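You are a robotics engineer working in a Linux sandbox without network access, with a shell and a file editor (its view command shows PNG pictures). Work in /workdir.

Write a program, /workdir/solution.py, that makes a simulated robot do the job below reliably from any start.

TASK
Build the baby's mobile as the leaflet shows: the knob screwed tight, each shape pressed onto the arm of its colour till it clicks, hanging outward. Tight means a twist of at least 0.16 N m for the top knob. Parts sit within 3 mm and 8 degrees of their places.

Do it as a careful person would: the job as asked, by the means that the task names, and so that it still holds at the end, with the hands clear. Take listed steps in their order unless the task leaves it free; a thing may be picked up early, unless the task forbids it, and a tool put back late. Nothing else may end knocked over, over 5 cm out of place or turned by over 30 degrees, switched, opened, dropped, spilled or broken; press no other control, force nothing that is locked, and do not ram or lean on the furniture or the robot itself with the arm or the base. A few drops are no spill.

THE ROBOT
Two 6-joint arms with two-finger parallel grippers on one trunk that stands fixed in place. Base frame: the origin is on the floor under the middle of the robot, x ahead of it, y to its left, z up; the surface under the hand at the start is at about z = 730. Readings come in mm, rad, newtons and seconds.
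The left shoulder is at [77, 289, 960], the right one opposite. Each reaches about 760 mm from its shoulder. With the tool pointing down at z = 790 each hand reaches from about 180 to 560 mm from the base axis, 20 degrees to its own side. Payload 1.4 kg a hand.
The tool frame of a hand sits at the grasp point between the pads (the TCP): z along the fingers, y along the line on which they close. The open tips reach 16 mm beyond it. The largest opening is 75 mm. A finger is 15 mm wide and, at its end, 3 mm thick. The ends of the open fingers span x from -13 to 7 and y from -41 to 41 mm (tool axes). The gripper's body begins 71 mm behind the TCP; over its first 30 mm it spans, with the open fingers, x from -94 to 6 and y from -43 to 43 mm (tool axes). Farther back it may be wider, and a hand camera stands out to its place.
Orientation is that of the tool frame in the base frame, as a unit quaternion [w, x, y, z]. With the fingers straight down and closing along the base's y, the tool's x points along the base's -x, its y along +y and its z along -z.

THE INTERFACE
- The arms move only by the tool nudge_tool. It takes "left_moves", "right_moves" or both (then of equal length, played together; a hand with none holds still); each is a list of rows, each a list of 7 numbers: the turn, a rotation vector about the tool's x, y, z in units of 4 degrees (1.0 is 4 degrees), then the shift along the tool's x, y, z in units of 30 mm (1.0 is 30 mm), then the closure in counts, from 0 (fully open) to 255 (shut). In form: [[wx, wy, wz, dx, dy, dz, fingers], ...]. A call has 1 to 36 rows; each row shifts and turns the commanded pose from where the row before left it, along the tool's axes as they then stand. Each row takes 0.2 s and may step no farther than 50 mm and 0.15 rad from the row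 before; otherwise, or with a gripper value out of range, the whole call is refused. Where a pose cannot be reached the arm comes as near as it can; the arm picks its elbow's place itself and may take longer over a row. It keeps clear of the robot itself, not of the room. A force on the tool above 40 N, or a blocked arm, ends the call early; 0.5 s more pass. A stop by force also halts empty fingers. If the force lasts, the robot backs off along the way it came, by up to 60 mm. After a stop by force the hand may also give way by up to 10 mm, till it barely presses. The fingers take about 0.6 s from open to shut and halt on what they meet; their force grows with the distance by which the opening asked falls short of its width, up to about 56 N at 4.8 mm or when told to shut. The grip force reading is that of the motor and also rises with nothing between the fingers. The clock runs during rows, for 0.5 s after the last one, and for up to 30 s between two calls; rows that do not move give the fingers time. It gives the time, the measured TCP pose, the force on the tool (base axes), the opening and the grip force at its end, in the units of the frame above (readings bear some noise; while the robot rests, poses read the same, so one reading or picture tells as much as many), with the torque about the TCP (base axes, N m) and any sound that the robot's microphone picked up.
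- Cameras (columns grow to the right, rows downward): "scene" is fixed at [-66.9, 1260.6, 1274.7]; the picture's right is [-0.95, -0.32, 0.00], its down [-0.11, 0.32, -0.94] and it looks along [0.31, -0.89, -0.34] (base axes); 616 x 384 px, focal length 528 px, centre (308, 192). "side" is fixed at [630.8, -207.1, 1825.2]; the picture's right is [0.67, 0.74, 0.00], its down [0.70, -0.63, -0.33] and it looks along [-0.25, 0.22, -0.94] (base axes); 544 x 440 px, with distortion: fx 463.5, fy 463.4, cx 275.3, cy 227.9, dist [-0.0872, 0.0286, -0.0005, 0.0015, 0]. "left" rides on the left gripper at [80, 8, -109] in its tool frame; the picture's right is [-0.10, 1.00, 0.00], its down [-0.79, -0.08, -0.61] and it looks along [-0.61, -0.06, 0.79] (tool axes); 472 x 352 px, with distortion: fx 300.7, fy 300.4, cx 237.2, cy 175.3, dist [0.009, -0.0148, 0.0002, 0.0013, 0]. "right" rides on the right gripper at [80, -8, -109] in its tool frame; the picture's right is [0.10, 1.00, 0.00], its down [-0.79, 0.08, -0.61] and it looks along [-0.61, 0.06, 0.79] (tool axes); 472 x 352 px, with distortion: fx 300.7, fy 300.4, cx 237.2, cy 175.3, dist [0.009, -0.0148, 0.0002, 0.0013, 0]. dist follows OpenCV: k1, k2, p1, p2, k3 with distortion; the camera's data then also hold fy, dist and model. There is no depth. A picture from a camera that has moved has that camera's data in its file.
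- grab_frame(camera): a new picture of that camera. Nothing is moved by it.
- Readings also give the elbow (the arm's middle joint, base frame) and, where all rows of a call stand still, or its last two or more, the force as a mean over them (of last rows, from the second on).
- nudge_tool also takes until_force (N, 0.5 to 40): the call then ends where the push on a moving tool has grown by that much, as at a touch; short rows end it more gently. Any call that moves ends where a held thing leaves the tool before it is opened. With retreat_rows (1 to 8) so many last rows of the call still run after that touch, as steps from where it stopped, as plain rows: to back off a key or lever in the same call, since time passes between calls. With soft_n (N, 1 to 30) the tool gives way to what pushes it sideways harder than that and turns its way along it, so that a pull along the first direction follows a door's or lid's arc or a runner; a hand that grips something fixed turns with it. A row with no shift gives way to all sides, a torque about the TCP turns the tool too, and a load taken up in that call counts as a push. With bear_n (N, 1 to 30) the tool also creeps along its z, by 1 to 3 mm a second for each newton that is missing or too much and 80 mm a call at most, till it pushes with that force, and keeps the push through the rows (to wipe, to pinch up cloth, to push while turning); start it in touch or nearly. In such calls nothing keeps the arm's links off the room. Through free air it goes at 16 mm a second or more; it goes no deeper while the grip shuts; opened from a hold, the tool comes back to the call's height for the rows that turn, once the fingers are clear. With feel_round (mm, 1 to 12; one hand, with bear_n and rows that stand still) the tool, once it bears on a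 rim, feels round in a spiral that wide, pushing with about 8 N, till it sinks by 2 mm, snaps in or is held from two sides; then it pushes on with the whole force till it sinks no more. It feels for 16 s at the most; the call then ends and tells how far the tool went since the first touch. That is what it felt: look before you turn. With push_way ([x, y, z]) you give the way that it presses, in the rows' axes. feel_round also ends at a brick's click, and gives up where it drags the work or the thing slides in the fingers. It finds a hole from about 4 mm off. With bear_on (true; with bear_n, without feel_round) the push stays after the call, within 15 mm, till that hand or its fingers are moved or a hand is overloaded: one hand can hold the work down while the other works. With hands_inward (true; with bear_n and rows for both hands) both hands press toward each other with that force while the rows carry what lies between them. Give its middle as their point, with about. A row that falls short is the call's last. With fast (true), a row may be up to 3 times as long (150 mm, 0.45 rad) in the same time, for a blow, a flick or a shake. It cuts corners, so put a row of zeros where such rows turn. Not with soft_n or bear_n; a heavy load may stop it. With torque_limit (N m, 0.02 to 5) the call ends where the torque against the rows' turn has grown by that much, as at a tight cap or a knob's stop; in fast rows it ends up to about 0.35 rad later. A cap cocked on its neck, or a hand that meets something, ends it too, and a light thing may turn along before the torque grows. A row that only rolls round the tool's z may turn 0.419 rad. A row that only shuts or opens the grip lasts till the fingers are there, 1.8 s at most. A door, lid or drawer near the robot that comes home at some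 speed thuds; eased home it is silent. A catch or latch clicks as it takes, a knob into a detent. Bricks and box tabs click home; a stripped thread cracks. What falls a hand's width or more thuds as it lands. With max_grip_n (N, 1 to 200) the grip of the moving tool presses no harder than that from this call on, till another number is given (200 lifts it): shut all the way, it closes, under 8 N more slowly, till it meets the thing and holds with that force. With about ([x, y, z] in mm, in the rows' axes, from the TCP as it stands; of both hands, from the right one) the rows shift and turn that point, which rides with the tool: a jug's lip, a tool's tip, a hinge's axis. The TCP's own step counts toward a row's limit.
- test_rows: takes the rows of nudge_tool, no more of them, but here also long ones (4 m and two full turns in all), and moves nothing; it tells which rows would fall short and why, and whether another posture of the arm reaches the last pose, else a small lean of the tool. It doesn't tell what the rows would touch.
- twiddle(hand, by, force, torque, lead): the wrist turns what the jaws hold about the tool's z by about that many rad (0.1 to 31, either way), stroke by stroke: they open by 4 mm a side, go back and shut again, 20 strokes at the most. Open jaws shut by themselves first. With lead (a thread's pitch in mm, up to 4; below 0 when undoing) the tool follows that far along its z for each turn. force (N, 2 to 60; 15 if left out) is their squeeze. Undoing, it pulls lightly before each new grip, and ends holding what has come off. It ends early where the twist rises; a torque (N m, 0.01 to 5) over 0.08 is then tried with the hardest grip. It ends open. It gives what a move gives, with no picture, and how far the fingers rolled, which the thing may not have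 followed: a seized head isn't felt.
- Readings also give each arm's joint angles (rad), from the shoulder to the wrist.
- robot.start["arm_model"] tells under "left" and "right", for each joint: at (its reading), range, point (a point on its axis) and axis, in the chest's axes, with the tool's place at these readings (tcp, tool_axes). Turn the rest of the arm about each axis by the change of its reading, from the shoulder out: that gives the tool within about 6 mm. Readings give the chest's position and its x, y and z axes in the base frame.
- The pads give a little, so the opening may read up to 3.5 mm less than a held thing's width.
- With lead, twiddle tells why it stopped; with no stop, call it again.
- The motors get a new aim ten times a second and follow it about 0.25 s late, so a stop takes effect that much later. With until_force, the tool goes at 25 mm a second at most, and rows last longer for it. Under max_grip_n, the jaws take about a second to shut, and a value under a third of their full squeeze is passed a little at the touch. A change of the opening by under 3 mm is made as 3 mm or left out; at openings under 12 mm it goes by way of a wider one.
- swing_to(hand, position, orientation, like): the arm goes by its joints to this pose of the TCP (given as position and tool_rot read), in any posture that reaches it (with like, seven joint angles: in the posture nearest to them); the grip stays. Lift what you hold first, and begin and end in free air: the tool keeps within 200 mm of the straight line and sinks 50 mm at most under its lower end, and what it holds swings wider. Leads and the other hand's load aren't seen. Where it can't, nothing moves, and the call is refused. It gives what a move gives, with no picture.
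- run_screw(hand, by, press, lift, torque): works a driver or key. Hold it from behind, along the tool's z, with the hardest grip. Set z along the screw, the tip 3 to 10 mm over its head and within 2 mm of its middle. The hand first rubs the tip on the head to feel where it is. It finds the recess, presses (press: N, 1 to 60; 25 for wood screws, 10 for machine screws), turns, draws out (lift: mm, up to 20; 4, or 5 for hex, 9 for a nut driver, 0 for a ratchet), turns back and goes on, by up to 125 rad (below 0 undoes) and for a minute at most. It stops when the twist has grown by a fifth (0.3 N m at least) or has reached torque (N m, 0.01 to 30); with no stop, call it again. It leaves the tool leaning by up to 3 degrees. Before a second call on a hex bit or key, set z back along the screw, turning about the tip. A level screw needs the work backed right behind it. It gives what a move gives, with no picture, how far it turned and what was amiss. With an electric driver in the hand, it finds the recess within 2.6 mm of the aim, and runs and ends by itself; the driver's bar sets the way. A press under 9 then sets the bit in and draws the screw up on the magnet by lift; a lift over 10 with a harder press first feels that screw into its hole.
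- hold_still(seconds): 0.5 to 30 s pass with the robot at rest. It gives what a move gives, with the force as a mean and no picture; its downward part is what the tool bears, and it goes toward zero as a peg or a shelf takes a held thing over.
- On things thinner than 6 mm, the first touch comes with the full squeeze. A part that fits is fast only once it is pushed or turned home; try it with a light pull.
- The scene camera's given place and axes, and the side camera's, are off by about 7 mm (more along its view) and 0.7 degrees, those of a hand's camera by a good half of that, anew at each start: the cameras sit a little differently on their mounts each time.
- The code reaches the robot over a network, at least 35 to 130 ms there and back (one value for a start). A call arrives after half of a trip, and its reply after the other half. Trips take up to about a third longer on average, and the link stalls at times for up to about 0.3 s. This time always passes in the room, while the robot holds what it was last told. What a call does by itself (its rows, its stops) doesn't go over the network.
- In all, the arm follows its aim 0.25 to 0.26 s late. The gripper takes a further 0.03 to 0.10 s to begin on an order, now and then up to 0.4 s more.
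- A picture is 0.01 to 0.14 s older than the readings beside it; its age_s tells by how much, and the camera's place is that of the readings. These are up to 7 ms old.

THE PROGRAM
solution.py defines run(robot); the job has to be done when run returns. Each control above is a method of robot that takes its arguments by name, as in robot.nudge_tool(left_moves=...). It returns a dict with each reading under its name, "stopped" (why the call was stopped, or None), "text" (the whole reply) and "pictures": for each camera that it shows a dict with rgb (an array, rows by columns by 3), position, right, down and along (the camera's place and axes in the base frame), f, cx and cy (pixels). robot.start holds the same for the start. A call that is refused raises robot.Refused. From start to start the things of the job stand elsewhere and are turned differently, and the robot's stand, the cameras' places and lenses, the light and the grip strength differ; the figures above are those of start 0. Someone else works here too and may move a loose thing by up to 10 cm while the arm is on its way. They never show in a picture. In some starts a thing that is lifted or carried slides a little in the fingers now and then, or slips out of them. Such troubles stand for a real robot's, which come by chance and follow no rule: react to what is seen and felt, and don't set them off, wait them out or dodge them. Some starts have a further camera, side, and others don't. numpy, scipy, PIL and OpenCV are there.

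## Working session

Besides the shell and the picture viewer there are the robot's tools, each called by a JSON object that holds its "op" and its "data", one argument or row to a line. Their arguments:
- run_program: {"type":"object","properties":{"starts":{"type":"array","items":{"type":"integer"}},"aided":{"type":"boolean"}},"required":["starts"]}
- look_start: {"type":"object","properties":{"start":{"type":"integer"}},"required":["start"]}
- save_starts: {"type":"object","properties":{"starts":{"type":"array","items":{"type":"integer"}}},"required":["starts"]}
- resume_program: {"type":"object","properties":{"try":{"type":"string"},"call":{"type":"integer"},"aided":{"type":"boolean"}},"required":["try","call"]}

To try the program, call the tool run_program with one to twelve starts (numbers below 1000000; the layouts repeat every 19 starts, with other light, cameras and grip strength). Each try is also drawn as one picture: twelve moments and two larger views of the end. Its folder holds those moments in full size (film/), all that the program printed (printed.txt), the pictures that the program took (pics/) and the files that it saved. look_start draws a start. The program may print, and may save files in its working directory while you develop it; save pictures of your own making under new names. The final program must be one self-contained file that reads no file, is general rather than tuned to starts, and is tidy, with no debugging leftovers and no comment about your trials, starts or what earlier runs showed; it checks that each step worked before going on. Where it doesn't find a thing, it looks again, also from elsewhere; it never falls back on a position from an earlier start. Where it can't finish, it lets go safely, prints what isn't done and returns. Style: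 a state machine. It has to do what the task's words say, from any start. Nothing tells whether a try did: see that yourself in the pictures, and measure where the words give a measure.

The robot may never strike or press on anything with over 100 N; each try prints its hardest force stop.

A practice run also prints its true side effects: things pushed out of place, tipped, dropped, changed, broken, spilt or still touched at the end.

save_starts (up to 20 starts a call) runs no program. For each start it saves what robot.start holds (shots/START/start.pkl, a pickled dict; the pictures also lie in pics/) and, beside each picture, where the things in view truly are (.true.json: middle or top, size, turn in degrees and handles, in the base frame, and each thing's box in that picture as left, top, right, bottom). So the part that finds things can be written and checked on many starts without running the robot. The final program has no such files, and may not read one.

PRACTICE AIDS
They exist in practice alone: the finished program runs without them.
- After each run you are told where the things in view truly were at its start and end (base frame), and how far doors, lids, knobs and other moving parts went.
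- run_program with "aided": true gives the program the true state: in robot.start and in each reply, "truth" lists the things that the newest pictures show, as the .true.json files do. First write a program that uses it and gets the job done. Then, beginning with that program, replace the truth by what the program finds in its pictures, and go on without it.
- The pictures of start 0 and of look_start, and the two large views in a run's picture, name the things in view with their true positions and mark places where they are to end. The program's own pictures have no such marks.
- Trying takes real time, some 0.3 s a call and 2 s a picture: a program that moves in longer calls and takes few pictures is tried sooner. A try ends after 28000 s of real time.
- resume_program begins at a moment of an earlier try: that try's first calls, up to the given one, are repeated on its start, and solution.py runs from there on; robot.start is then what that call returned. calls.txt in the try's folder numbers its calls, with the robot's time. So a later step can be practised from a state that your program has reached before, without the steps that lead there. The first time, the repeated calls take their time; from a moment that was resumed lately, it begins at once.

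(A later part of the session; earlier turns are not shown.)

{"op": "run_program", "data": {
  "starts": [1,2,3],
  "aided": true
}}

```text
start 1: the program ran to its end; ended at 333 s after 244 calls; force stops 0; side effects: none; picture: runs/035_start1/film.png
truly, at the start (base frame, mm): weighted foot middle [438.0, 8.0, 760.0], turned -85.0 degrees; mobile mast middle [317.0, 2.0, 749.0], turned 95.0 degrees; hub disc middle [568.0, 239.0, 743.0], turned -95.0 degrees; yellow and blue arm middle [470.0, 290.0, 748.0], turned -91.0 degrees; pink and teal arm middle [340.0, 292.0, 748.0], turned -91.0 degrees; orange and purple arm middle [405.0, 291.0, 748.0], turned 89.0 degrees; top knob middle [573.0, 16.0, 751.0], turned 159.0 degrees; yellow hanging star middle [577.0, -229.0, 741.0], turned -11.0 degrees; blue hanging cloud middle [373.0, -383.0, 799.0], turned -1.0 degrees; pink hanging heart middle [286.0, -241.0, 744.0], turned -174.0 degrees; teal hanging fish middle [503.0, -385.0, 800.0], turned -1.0 degrees; orange hanging sun middle [338.0, -460.0, 740.0], turned 141.0 degrees; purple hanging moon middle [445.0, -276.0, 755.0], turned -27.0 degrees; green project board middle [417.0, 1.0, 782.0], turned -91.0 degrees
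truly, at the end (base frame, mm): weighted foot middle [438.0, 8.0, 760.0], turned -85.0 degrees; mobile mast middle [317.0, 2.0, 749.0], turned 95.0 degrees; hub disc middle [568.0, 239.0, 743.0], turned -95.0 degrees; yellow and blue arm middle [470.0, 290.0, 748.0], turned -91.0 degrees; pink and teal arm middle [340.0, 292.0, 748.0], turned -91.0 degrees; orange and purple arm middle [405.0, 291.0, 748.0], turned 89.0 degrees; top knob middle [573.0, 16.0, 751.0], turned 159.0 degrees; yellow hanging star middle [577.0, -229.0, 741.0], turned -11.0 degrees; blue hanging cloud middle [373.0, -383.0, 799.0], turned -1.0 degrees; pink hanging heart middle [286.0, -241.0, 744.0], turned -174.0 degrees; teal hanging fish middle [503.0, -385.0, 800.0], turned -1.0 degrees; orange hanging sun middle [338.0, -460.0, 740.0], turned 141.0 degrees; purple hanging moon middle [445.0, -276.0, 755.0], turned -27.0 degrees; green project board middle [417.0, 1.0, 782.0], turned -91.0 degrees
calls 244 clock 333 real 216 cpu 1

start 2: the program ran to its end; ended at 317 s after 244 calls; force stops 0; side effects: none; picture: runs/035_start2/film.png
truly, at the start (base frame, mm): weighted foot middle [429.0, -216.0, 760.0], turned 179.0 degrees; mobile mast middle [325.0, -85.0, 749.0], turned 91.0 degrees; hub disc middle [550.0, 130.0, 743.0], turned -90.0 degrees; yellow and blue arm middle [475.0, 205.0, 748.0], turned -90.0 degrees; pink and teal arm middle [345.0, 205.0, 748.0], turned -90.0 degrees; orange and purple arm middle [410.0, 205.0, 748.0], turned 90.0 degrees; top knob middle [618.0, 170.0, 742.0], turned 69.0 degrees; yellow hanging star middle [601.0, -426.0, 741.0], turned -56.0 degrees; blue hanging cloud middle [385.0, -470.0, 799.0], turned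 0.0 degrees; pink hanging heart middle [366.0, -535.0, 740.0], turned -108.0 degrees; teal hanging fish middle [515.0, -471.0, 800.0], turned 0.0 degrees; orange hanging sun middle [292.0, -345.0, 745.0], turned -119.0 degrees; purple hanging moon middle [605.0, -299.0, 753.0], turned 0.0 degrees; green project board middle [425.0, -85.0, 782.0], turned -90.0 degrees
truly, at the end (base frame, mm): weighted foot middle [429.0, -216.0, 760.0], turned 179.0 degrees; mobile mast middle [325.0, -85.0, 749.0], turned 91.0 degrees; hub disc middle [550.0, 130.0, 743.0], turned -90.0 degrees; yellow and blue arm middle [475.0, 205.0, 748.0], turned -90.0 degrees; pink and teal arm middle [345.0, 205.0, 748.0], turned -90.0 degrees; orange and purple arm middle [410.0, 205.0, 748.0], turned 90.0 degrees; top knob middle [618.0, 170.0, 742.0], turned 69.0 degrees; yellow hanging star middle [601.0, -426.0, 741.0], turned -56.0 degrees; blue hanging cloud middle [385.0, -470.0, 799.0], turned 0.0 degrees; pink hanging heart middle [366.0, -535.0, 740.0], turned -108.0 degrees; teal hanging fish middle [515.0, -471.0, 800.0], turned 0.0 degrees; orange hanging sun middle [292.0, -345.0, 745.0], turned -119.0 degrees; purple hanging moon middle [605.0, -299.0, 753.0], turned 0.0 degrees; green project board middle [425.0, -85.0, 782.0], turned -90.0 degrees; toddler t-shirt middle [558.0, 538.0, 765.0], its own corners (two of the hem, then the upper outer ends) [[465.0, 514.0, 734.0], [558.0, 508.0, 731.0], [634.0, 473.0, 733.0], [526.0, 633.0, 731.0]], the middle of its top edge [649.0, 579.0, 739.0], 22% lying open
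calls 244 clock 317 real 210 cpu 1

start 3: the program ran to its end; ended at 333 s after 244 calls; force stops 0; side effects: none; picture: runs/035_start3/film.png
truly, at the start (base frame, mm): weighted foot middle [527.0, 101.0, 760.0], turned -84.0 degrees; mobile mast middle [327.0, 118.0, 749.0], turned 117.0 degrees; hub disc middle [582.0, 327.0, 743.0], turned -23.0 degrees; yellow and blue arm middle [475.0, 409.0, 748.0], turned -90.0 degrees; pink and teal arm middle [305.0, 448.0, 748.0], turned -80.0 degrees; orange and purple arm middle [410.0, 409.0, 748.0], turned 90.0 degrees; top knob middle [461.0, 230.0, 751.0], turned 28.0 degrees; yellow hanging star middle [570.0, -85.0, 745.0], turned -121.0 degrees; blue hanging cloud middle [390.0, -267.0, 799.0], turned 0.0 degrees; pink hanging heart middle [303.0, -203.0, 745.0], turned -116.0 degrees; teal hanging fish middle [520.0, -266.0, 800.0], turned 0.0 degrees; orange hanging sun middle [357.0, -107.0, 745.0], turned 84.0 degrees; purple hanging moon middle [592.0, -168.0, 755.0], turned 3.0 degrees; green project board middle [427.0, 119.0, 782.0], turned -90.0 degrees
truly, at the end (base frame, mm): weighted foot middle [527.0, 101.0, 760.0], turned -84.0 degrees; mobile mast middle [327.0, 118.0, 749.0], turned 117.0 degrees; hub disc middle [582.0, 327.0, 743.0], turned -23.0 degrees; yellow and blue arm middle [475.0, 409.0, 748.0], turned -90.0 degrees; pink and teal arm middle [305.0, 448.0, 748.0], turned -80.0 degrees; orange and purple arm middle [410.0, 409.0, 748.0], turned 90.0 degrees; top knob middle [461.0, 230.0, 751.0], turned 28.0 degrees; yellow hanging star middle [570.0, -85.0, 745.0], turned -121.0 degrees; blue hanging cloud middle [390.0, -267.0, 799.0],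 turned 0.0 degrees; pink hanging heart middle [303.0, -203.0, 745.0], turned -116.0 degrees; teal hanging fish middle [520.0, -266.0, 800.0], turned 0.0 degrees; orange hanging sun middle [357.0, -107.0, 745.0], turned 84.0 degrees; purple hanging moon middle [592.0, -168.0, 755.0], turned 3.0 degrees; green project board middle [427.0, 119.0, 782.0], turned -90.0 degrees
calls 244 clock 333 real 219 cpu 1
```

```bash
cd /workdir; ls; wc -l src/*
```

```text
crops.py
dev
kin.py
lg
mk.py
mont.py
pics
plot.py
runs
shots
solution.py
src
start0
tr.py
v
    97 src/a_head.py
    77 src/b_kin.py
   233 src/c_mesh.py
   186 src/d_est.py
   489 src/e_vis.py
   522 src/f_plan.py
   251 src/g_move.py
    55 src/h_look.py
   515 src/i_job.py
  2425 total
```

```bash
cd /workdir; cat src/a_head.py src/b_kin.py src/g_move.py
```

```text
"""Builds the table mobile: foot, mast, hub disc, three arms, top knob, six shapes.

The hands' cameras match mesh models of the parts to their pictures. One Kalman filter keeps the parts' poses together
with the errors of both arms, so that every picture also calibrates the arm that took it. A planner chooses grasps and
paths that are free of collisions, and a state machine takes each part from where it lies to its seat and checks it.
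Lengths are in mm and angles in rad, unless a name says degrees. A pose is a 4 x 4 matrix.
"""
import copy
from collections import Counter, namedtuple
from enum import Enum, auto
from functools import lru_cache

import cv2
import numpy as np
from scipy.spatial import ConvexHull, cKDTree
from scipy.spatial.transform import Rotation

# ---------------------------------------------------------------------------------------------------------------------
# Poses

AHEAD, LEFT, UP = np.eye(3)
DEGREE = np.pi / 180
norm = np.linalg.norm


def unit(vector):
    return np.asarray(vector, float) / norm(vector)


def frame(position=(0, 0, 0), turn=(0, 0, 0)):
    """The pose with this position and this turn, given as a rotation vector or as a matrix."""
    pose, turn = np.eye(4), np.array(turn, float)
    pose[:3, :3] = turn if turn.ndim == 2 else cv2.Rodrigues(turn)[0]
    pose[:3, 3] = position
    return pose


def shift(x=0.0, y=0.0, z=0.0):
    return frame((x, y, z))


def spin(axis, degrees):
    return frame(turn=axis * degrees * DEGREE)


def inverse(pose):
    return frame(-pose[:3, 3] @ pose[:3, :3], pose[:3, :3].T)


def carried(pose, points):
    return points @ pose[:3, :3].T + pose[:3, 3]


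def twist(pose):
    """Position and rotation vector of a pose, as six numbers."""
    return np.concatenate([pose[:3, 3], Rotation.from_matrix(pose[:3, :3]).as_rotvec()])


def untwist(six):
    return frame(six[:3], six[3:])


def between(start, end):
    return twist(inverse(start) @ end)


def adjoint(pose):
    """Takes a small twist given in the pose's own frame to the frame in which the pose is given."""
    (x, y, z), turn, out = pose[:3, 3], pose[:3, :3], np.zeros((6, 6))
    out[:3, :3] = out[3:, 3:] = turn
    out[:3, 3:] = np.array([[0, -z, y], [z, 0, -x], [-y, x, 0]]) @ turn
    return out


def swing(start, end):
    """The smallest turn that takes one direction to another."""
    start, end = unit(start), unit(end)
    axis = np.cross(start, end)
    if norm(axis) < 1e-6:
        axis = np.cross(start, np.roll(start, 1) + (0.3, 0.5, 0.7))
    return frame(turn=unit(axis) * np.arccos(np.clip(start @ end, -1, 1)))


def turned(pose, turn, centre=None):
    """The pose after a turn given in the outer frame, about its own origin or about another centre."""
    centre = pose[:3, 3] if centre is None else np.asarray(centre, float)
    return frame(centre) @ turn @ frame(-centre) @ pose


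def spread(across, along, tilt_degrees, yaw_degrees, axis=UP):
    """Covariance of a twist, from its deviations across and along an axis, and in tilt of it and yaw about it."""
    on, cov = np.outer(axis, axis), np.zeros((6, 6))
    cov[:3, :3] = across ** 2 * (np.eye(3) - on) + along ** 2 * on
    cov[3:, 3:] = (tilt_degrees ** 2 * (np.eye(3) - on) + yaw_degrees ** 2 * on) * DEGREE ** 2
    return cov


# ---------------------------------------------------------------------------------------------------------------------
# The arms

SIDES = {"left": 1, "right": -1}
OTHER = {"left": "right", "right": "left"}
SHOULDERS = {side: np.array([60.0, 300.0 * sign, 960.0]) for side, sign in SIDES.items()}
SHOULDER_OFFSET, UPPER_ARM, FOREARM, ELBOW_KINK, WRIST_LINK = 20.0, 264.0, np.hypot(60, 245), np.arctan2(60, 245), 74.0
WRIST_TO_TCP = np.array([44.0, 0.0, 166.3])
LINK_MASSES = np.array([1.4, 1.0, 0.47, 0.4, 0.6])
# The elbow stops short of its full stretch, where the force reading is of no use.
LOWEST = np.array([-2.0, -1.3, 0.5, -1.536, 0.035, -2.059])
HIGHEST = np.array([2.0, 2.05, 2.95, 1.536, 3.107, 2.059])
FULL_OPENING = 75.0


def arm_chain(side, joints):
    """A point on each joint's axis, the axes, and the tool's pose."""
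    sign = SIDES[side]
    out = np.array([np.cos(joints[0]), -sign * np.sin(joints[0]), 0])
    across = np.array([-out[1], out[0], 0])
    pitch = joints[1] + joints[2] + joints[3]
    angles = np.array([joints[1], joints[1] + joints[2] - ELBOW_KINK, pitch, pitch + np.pi / 2])
    upper, fore, link, swivel = np.sin(angles)[:, None] * out + np.cos(angles)[:, None] * UP
    steps = [SHOULDERS[side], SHOULDER_OFFSET * out, UPPER_ARM * upper, FOREARM * fore, WRIST_LINK * link, 0 * UP]
    points = np.cumsum(steps, 0)
    z = link * np.sin(joints[4]) - sign * across * np.cos(joints[4])
    y = across * np.sin(joints[4]) + sign * link * np.cos(joints[4])
    cos, sin = np.cos(joints[5]), sign * np.sin(joints[5])
    turn = np.stack([swivel * cos - y * sin, y * cos + swivel * sin, z], 1)
    axes = np.array([-sign * UP, across, across, across, -sign * swivel, -sign * z])
    return points, axes, frame(points[5] + turn @ WRIST_TO_TCP, turn)


def tool_pose(side, joints):
    return arm_chain(side, joints)[2]


def arm_joints(side, poses):
    """The joint angles for one pose of the tool or for an array of them; NaN where it is out of reach."""
    sign = SIDES[side]
    x, z = poses[..., :3, 0], poses[..., :3, 2]
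    wrist = poses[..., :3, 3] - poses[..., :3, :3] @ WRIST_TO_TCP - SHOULDERS[side]
    heading = np.arctan2(wrist[..., 1], wrist[..., 0])
    cos, sin = np.cos(heading), np.sin(heading)
    pitch = np.arctan2(z[..., 0] * cos + z[..., 1] * sin, z[..., 2]) % (2 * np.pi)
    swivel = np.stack([np.cos(pitch) * cos, np.cos(pitch) * sin, -np.sin(pitch)], -1)
    sideways = np.arccos(np.clip(sign * (z[..., 0] * sin - z[..., 1] * cos), -1, 1))
    roll = np.arctan2(-sign * np.sum(np.cross(z, swivel) * x, -1), np.sum(swivel * x, -1))
    out = np.hypot(wrist[..., 0], wrist[..., 1]) - SHOULDER_OFFSET - WRIST_LINK * np.sin(pitch)
    up = wrist[..., 2] - WRIST_LINK * np.cos(pitch)
    bend = (out ** 2 + up ** 2 - UPPER_ARM ** 2 - FOREARM ** 2) / (2 * UPPER_ARM * FOREARM)
    bend = np.arccos(np.where(np.abs(bend) < 1, bend, np.nan))
    lean = np.arctan2(out, up) - np.arctan2(FOREARM * np.sin(bend), UPPER_ARM + FOREARM * np.cos(bend))
    return np.stack([-sign * heading, lean, bend + ELBOW_KINK, pitch - lean - bend - ELBOW_KINK, sideways, roll], -1)


def leeway(joints):
    """How far the joints are from their nearest limit; below zero if they are beyond it."""
    return np.nan_to_num(np.minimum(joints - LOWEST, HIGHEST - joints).min(-1), nan=-1.0)


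def weight_torques(side, joints):
    """The torques (N m) of the arm's own weight about its joints."""
    points, axes, tool = arm_chain(side, joints)
    centres = np.vstack([(points[1:4] + points[2:5]) / 2, points[4], points[4] + 70 * tool[:3, 2]])
    beyond = np.triu(np.ones((6, 5)), -1) * LINK_MASSES
    moment = beyond @ centres - beyond.sum(1)[:, None] * points
    return 9.81e-3 * (moment[:, 0] * axes[:, 1] - moment[:, 1] * axes[:, 0])


def camera_mount(side):
    """The pose of a hand's camera in the tool frame, as built."""
    sign = SIDES[side]
    axes = np.array([[-0.0975 * sign, 0.9952, 0], [-0.7873, -0.077 * sign, -0.6118], [-0.609, -0.0595 * sign, 0.791]])
    return frame((80, 7.65 * sign, -109), Rotation.from_matrix(axes.T).as_matrix())


# ---------------------------------------------------------------------------------------------------------------------
# Moving

# How far each joint trails its command while it moves, and how far it stands off it on average.
LAG = np.array([1.0, 4.0, 2.0, 9.0, 10.0, 12.0]) / 1000
DROOP = np.array([0.0, 0.0, -4.0, 0.0, 0.0, 0.0]) / 1000
STIFFNESS = np.array([300.0, 300.0, 300.0, 24.0, 24.0, 10.0])  # N m for each rad
ROW_GRAIN = np.array([0.1] * 3 + [0.01 * DEGREE] * 3)  # the robot rounds each row to this
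VIEW_RISE = -17  # degrees by which a camera looks past its target, so that the fingers don't hide it
PARKED = np.array([-0.35, -0.1, 1.65, 1.5, np.pi / 2, 0])


class Setback(Exception):
    """A step has gone wrong, and the state machine has to take stock."""


class Cell:
    """The robot's two hands and what they know of the world."""

    def __init__(self, robot):
        self.robot, self.world, self.sounds = robot, World(), []
        self.take(robot.start)
        self.hands = {side: Hand(self, side) for side in SIDES}

    def take(self, reply):
        self.reply = reply
        self.sounds += [str(reply["heard"])] if reply.get("heard") else []
        for side in SIDES:
            self.world.read(side, arm_joints(side, self.read_pose(side)), max(0.0, reply[side + "_opening"]))
        return reply

    def read_pose(self, side):
        w, x, y, z = self.reply[side + "_tool_rot"]
        return frame(self.reply[side + "_position"], Rotation.from_quat([x, y, z, w]).as_matrix())


class Hand:
    def __init__(self, cell, side):
        self.cell, self.world, self.side = cell, cell.world, side
        self.command, self.closure, self.heading, self.droop = cell.read_pose(side), 0, np.zeros(6), DROOP
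        self.astray = False

    @property
    def other(self):
        return self.cell.hands[OTHER[self.side]]

    @property
    def pose(self):
        return self.world.pose(self.side)

    @property
    def joints(self):
        return self.world.joints[self.side]

    @property
    def opening(self):
        return self.world.opening[self.side]

    @property
    def force(self):
        reply = self.cell.reply
        return np.array(reply.get(self.side + "_mean force", reply[self.side + "_force"]), float)

    def play(self, poses, rest=1, **options):
        """Sends the command through these poses, one a row, and lets it rest for some rows."""
        command, poses, rows = self.command, list(poses) or [self.command], []
        for pose in poses:
            step = (between(command, pose) / ROW_GRAIN).round() * ROW_GRAIN
            rows.append([*(step[3:] / (4 * DEGREE)).tolist(), *(step[:3] / 30).tolist(), self.closure])
            command = command @ untwist(step)
        rows += [[0] * 6 + [self.closure]] * rest
        for first in range(0, len(rows), 36):
            reply = self.cell.take(self.cell.robot.nudge_tool(**{self.side + "_moves": rows[first:first + 36]}, **options))
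            trouble = reply["stopped"] or next((reply[key] for key in reply if "out of reach" in key), None)
            if trouble:
                self.command, self.astray = self.cell.read_pose(self.side), True
                raise Setback(f"the {self.side} hand was stopped: {trouble}")
        self.command = command
        return reply

    def resync(self):
        """After a call that has moved the command by an unknown amount, sets it anew to where the hand is."""
        self.droop, self.astray = DROOP, False
        self.command = tool_pose(self.side, np.clip(self.joints + DROOP, LOWEST + 0.02, HIGHEST - 0.02))
        x, y, z, w = Rotation.from_matrix(self.command[:3, :3]).as_quat().tolist()
        self.cell.take(self.cell.robot.swing_to(hand=self.side, position=self.command[:3, 3].tolist(), orientation=[w, x, y, z],
                                                like=self.cell.reply[self.side + "_joint angles"]))

    def aim(self, joints, coming_from):
        """The command with which the joints come to rest at these readings."""
        self.heading = np.where(np.abs(joints - coming_from) > LAG / 2, np.sign(joints - coming_from), self.heading)
        return joints + self.droop + 0.8 * LAG * self.heading

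    def learn(self, gain=0.5):
        """After a move through free air, notes how far the joints stand off their command."""
        offset = arm_joints(self.side, self.command) - self.joints - 0.8 * LAG * self.heading
        self.droop = self.droop + gain * (offset - self.droop)

    def reach(self, pose):
        joints = self.world.joints_for(self.side, pose)
        if leeway(joints) < -0.03:
            raise Setback(f"out of the {self.side} hand's reach")
        return joints

    def make_room(self, joints, gap=90):
        """Parks the other hand, if it is empty and this one would come near it at these readings."""
        if not self.world.children(self.other.side) and arms_gap(self.world, self.world.joints | {self.side: joints}) < gap:
            self.other.travel(PARKED, polite=True)

    def travel(self, joints, margin=14.0, polite=False):
        """Goes to these joint readings by a route that keeps clear of everything; if polite, the other hand stays."""
        if not polite:
            self.make_room(joints)
        path = Obstacles(self.world, self.side).route(self.joints, joints, self.opening, margin)
        if path is None and not polite and not self.world.children(self.other.side):
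            self.other.travel(PARKED, polite=True)
            path = Obstacles(self.world, self.side).route(self.joints, joints, self.opening, margin / 2)
        if path is None:
            raise Setback(f"no way for the {self.side} hand")
        path = [arm_joints(self.side, self.command)] + path[1:-1] + [self.aim(joints, path[-2])]
        pace = 60 if self.world.children(self.side) else 85
        poses = []
        for start, end in zip(path, path[1:]):
            count = int(max(2, LEVERS @ np.abs(end - start) / pace))
            while True:
                parts = np.linspace(0, 1, count + 1)
                leg = [tool_pose(self.side, start + (end - start) * part) for part in
                       0.5 * parts + 0.25 * (1 - np.cos(np.pi * parts))]
                steps = np.array([between(a, b) for a, b in zip(leg, leg[1:])])
                if norm(steps[:, :3], axis=1).max() < 45 and norm(steps[:, 3:], axis=1).max() < 0.14:
                    break
                count += 1
            poses += leg[1:]
        self.play(poses, rest=2)
        self.learn()

    def glide(self, command, step=12.0, **options):
        """Takes the command straight to another one, by this many mm a row."""
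        change = between(self.command, command)
        count = int(max(norm(change[:3]) / step, norm(change[3:]) / (step / 200))) + 1
        return self.play([self.command @ untwist(change * k / count) for k in range(1, count + 1)], **options)

    def line(self, pose, step=12.0, free=True, **options):
        """Goes straight to a true pose; free tells that nothing will be touched there."""
        self.glide(tool_pose(self.side, self.aim(self.reach(pose), self.joints)), step, **options)
        if free:
            self.learn()

    def give(self, joints, force, point=(0, 0, 0)):
        """How far the joints give way when the tool pushes with a force at a point of its frame."""
        points, axes, tool = self.world.chain(self.side, joints)
        return np.cross(axes, carried(tool, np.asarray(point, float)) - points) @ force / 1000 / STIFFNESS

    def push(self, pose, force, point, step=3.0):
        """Gives the command with which the tool, held up at this true pose, pushes with a force at a point of its frame."""
        joints = self.reach(pose)
        self.glide(tool_pose(self.side, joints + self.droop + self.give(joints, force, point)), step, rest=2)

    def sweep(self, poses, force=np.zeros(3), fast=False):
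        """Goes through some true poses without a stop, pushing with a force."""
        commands, last = [self.command], self.joints
        for pose in poses:
            joints = self.reach(pose)
            start = commands[-1]
            change = between(start, tool_pose(self.side, self.aim(joints, last) + self.give(joints, force)))
            count, last = int(max(norm(change[:3]) / 45, norm(change[3:]) / (0.43 if fast else 0.145))) + 1, joints
            commands += [start @ untwist(change * k / count) for k in range(1, count + 1)]
        self.play(commands[1:], rest=2, fast=fast)

    def creep(self, change, gain=0.9):
        """Changes the joints by a little, with an extra for the friction in those that turn back."""
        if np.isnan(change).any():
            raise Setback(f"out of the {self.side} hand's reach")
        heading = np.where(np.abs(change) > LAG / 4, np.sign(change), self.heading)
        change, self.heading = gain * change + 0.7 * LAG * (heading - self.heading), heading
        self.glide(tool_pose(self.side, arm_joints(self.side, self.command) + change), 4)

    def settle(self, pose, point=(0, 0, 0), within=0.8, degrees=0.8, tries=6):
        """Corrects the command till a point of the tool frame is where the true pose has it. Gives the error left."""
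        point = np.asarray(point, float)
        for attempt in range(tries + 1):
            points, axes, tool = self.world.chain(self.side, self.joints)
            error = carried(pose, point) - carried(tool, point)
            askew = norm(between(tool, pose)[3:]) > degrees * DEGREE and attempt < tries - 2
            if attempt == tries or (norm(error * (1, 1, 0.6)) < within and not askew):
                return error
            if askew:
                change = self.world.joints_for(self.side, pose) - self.joints
            else:
                levers = np.cross(axes[:3], carried(tool, point) - points[:3])
                change = np.append(np.linalg.solve(levers @ levers.T + 900 * np.eye(3), levers @ error), np.zeros(3))
            self.creep(change)
            self.learn(0.3)

    def withdraw(self):
        """If the hand is close to something, takes a load straight up, or empty fingers straight back, as far as it can."""
        if Obstacles(self.world, self.side).gaps(self.joints, self.opening).min() < 14:
            up, back = UP, -self.pose[:3, 2]
            ways = [length * way for way in ((up,) if self.world.children(self.side) else (back, up)) for length in (45, 30, 15)]
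            poses = [frame(way) @ self.pose for way in ways]
            self.line(next((pose for pose in poses if leeway(self.world.joints_for(self.side, pose)) > 0), self.pose), 6)

    def open(self, opening=FULL_OPENING):
        closure = int(np.clip(round(255 * (1 - opening / FULL_OPENING)), 0, 255))
        if closure != self.closure:
            self.closure = closure
            self.play([])

    def grip(self, newtons=200):
        self.closure = 255
        self.play([], rest=4, max_grip_n=newtons)

    def sight(self):
        return Sight(self.world, self.side, self.cell.robot.grab_frame(camera=self.side)["pictures"][self.side])

    def look(self):
        sight = self.sight()
        sight.study()
        return sight

    def vantage(self, targets, distances, direction=UP, within=60, avoid=(), through=(), others=()):
        """Joint readings from which the camera has a clear view of some points, or None.

        The view comes from near one direction and across those to avoid. The things named in through may be in its way.
        The arm stays well away from the other one, as it stands and at the readings in others.
        """
        world, targets = self.world, np.atleast_2d(targets)
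        ways = RANDOM.normal(size=(40000, 3))
        ways /= norm(ways, axis=1, keepdims=True)
        ways = ways[ways @ unit(direction) > np.cos(within * DEGREE)][:6000]
        rolls = np.cross(ways, RANDOM.normal(size=ways.shape))
        rolls /= norm(rolls, axis=1, keepdims=True)
        lengths = RANDOM.uniform(*distances, len(ways))
        eyes = np.tile(np.eye(4), (len(ways), 1, 1))
        eyes[:, :3] = np.stack([rolls, np.cross(rolls, ways), -ways, targets.mean(0) + ways * lengths[:, None]], 2)
        tools = eyes @ spin(AHEAD, VIEW_RISE) @ inverse(world.value[self.side, "camera"])
        joints = world.rough_joints(self.side, tools)
        cost = (posture_cost(joints) + np.abs(np.nan_to_num(joints) - self.joints) @ LEVERS / 1500
                + 1.5 * lengths / distances[0] + np.arccos(ways @ unit(direction)) / (within * DEGREE))
        for way in avoid:
            cost += 4 * np.maximum(0, np.abs(ways @ unit(way)) - 0.35)
        obstacles, screens = Obstacles(world, self.side), Obstacles(world, self.side, dict.fromkeys(through))
        order = np.argsort(cost)[:np.isfinite(cost).sum()]
        order = order[obstacles.roomy(tools[order])]
        for k in order[:400]:
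            lines = np.linspace(targets, eyes[k, :3, 3], 40)[3:-4].reshape(-1, 3)
            if screens.tree.query(lines, distance_upper_bound=8)[0].min() > 7 and screens.off_fixed(lines).min() > 5:
                gap = min(arms_gap(world, {self.side: joints[k], self.other.side: each}) for each in (self.other.joints, *others))
                if gap > 50 and obstacles.spare(joints[k], self.opening, np.array([20, 20, 22, 20])) > 0:
                    return world.joints_for(self.side, tools[k])
        return None
```

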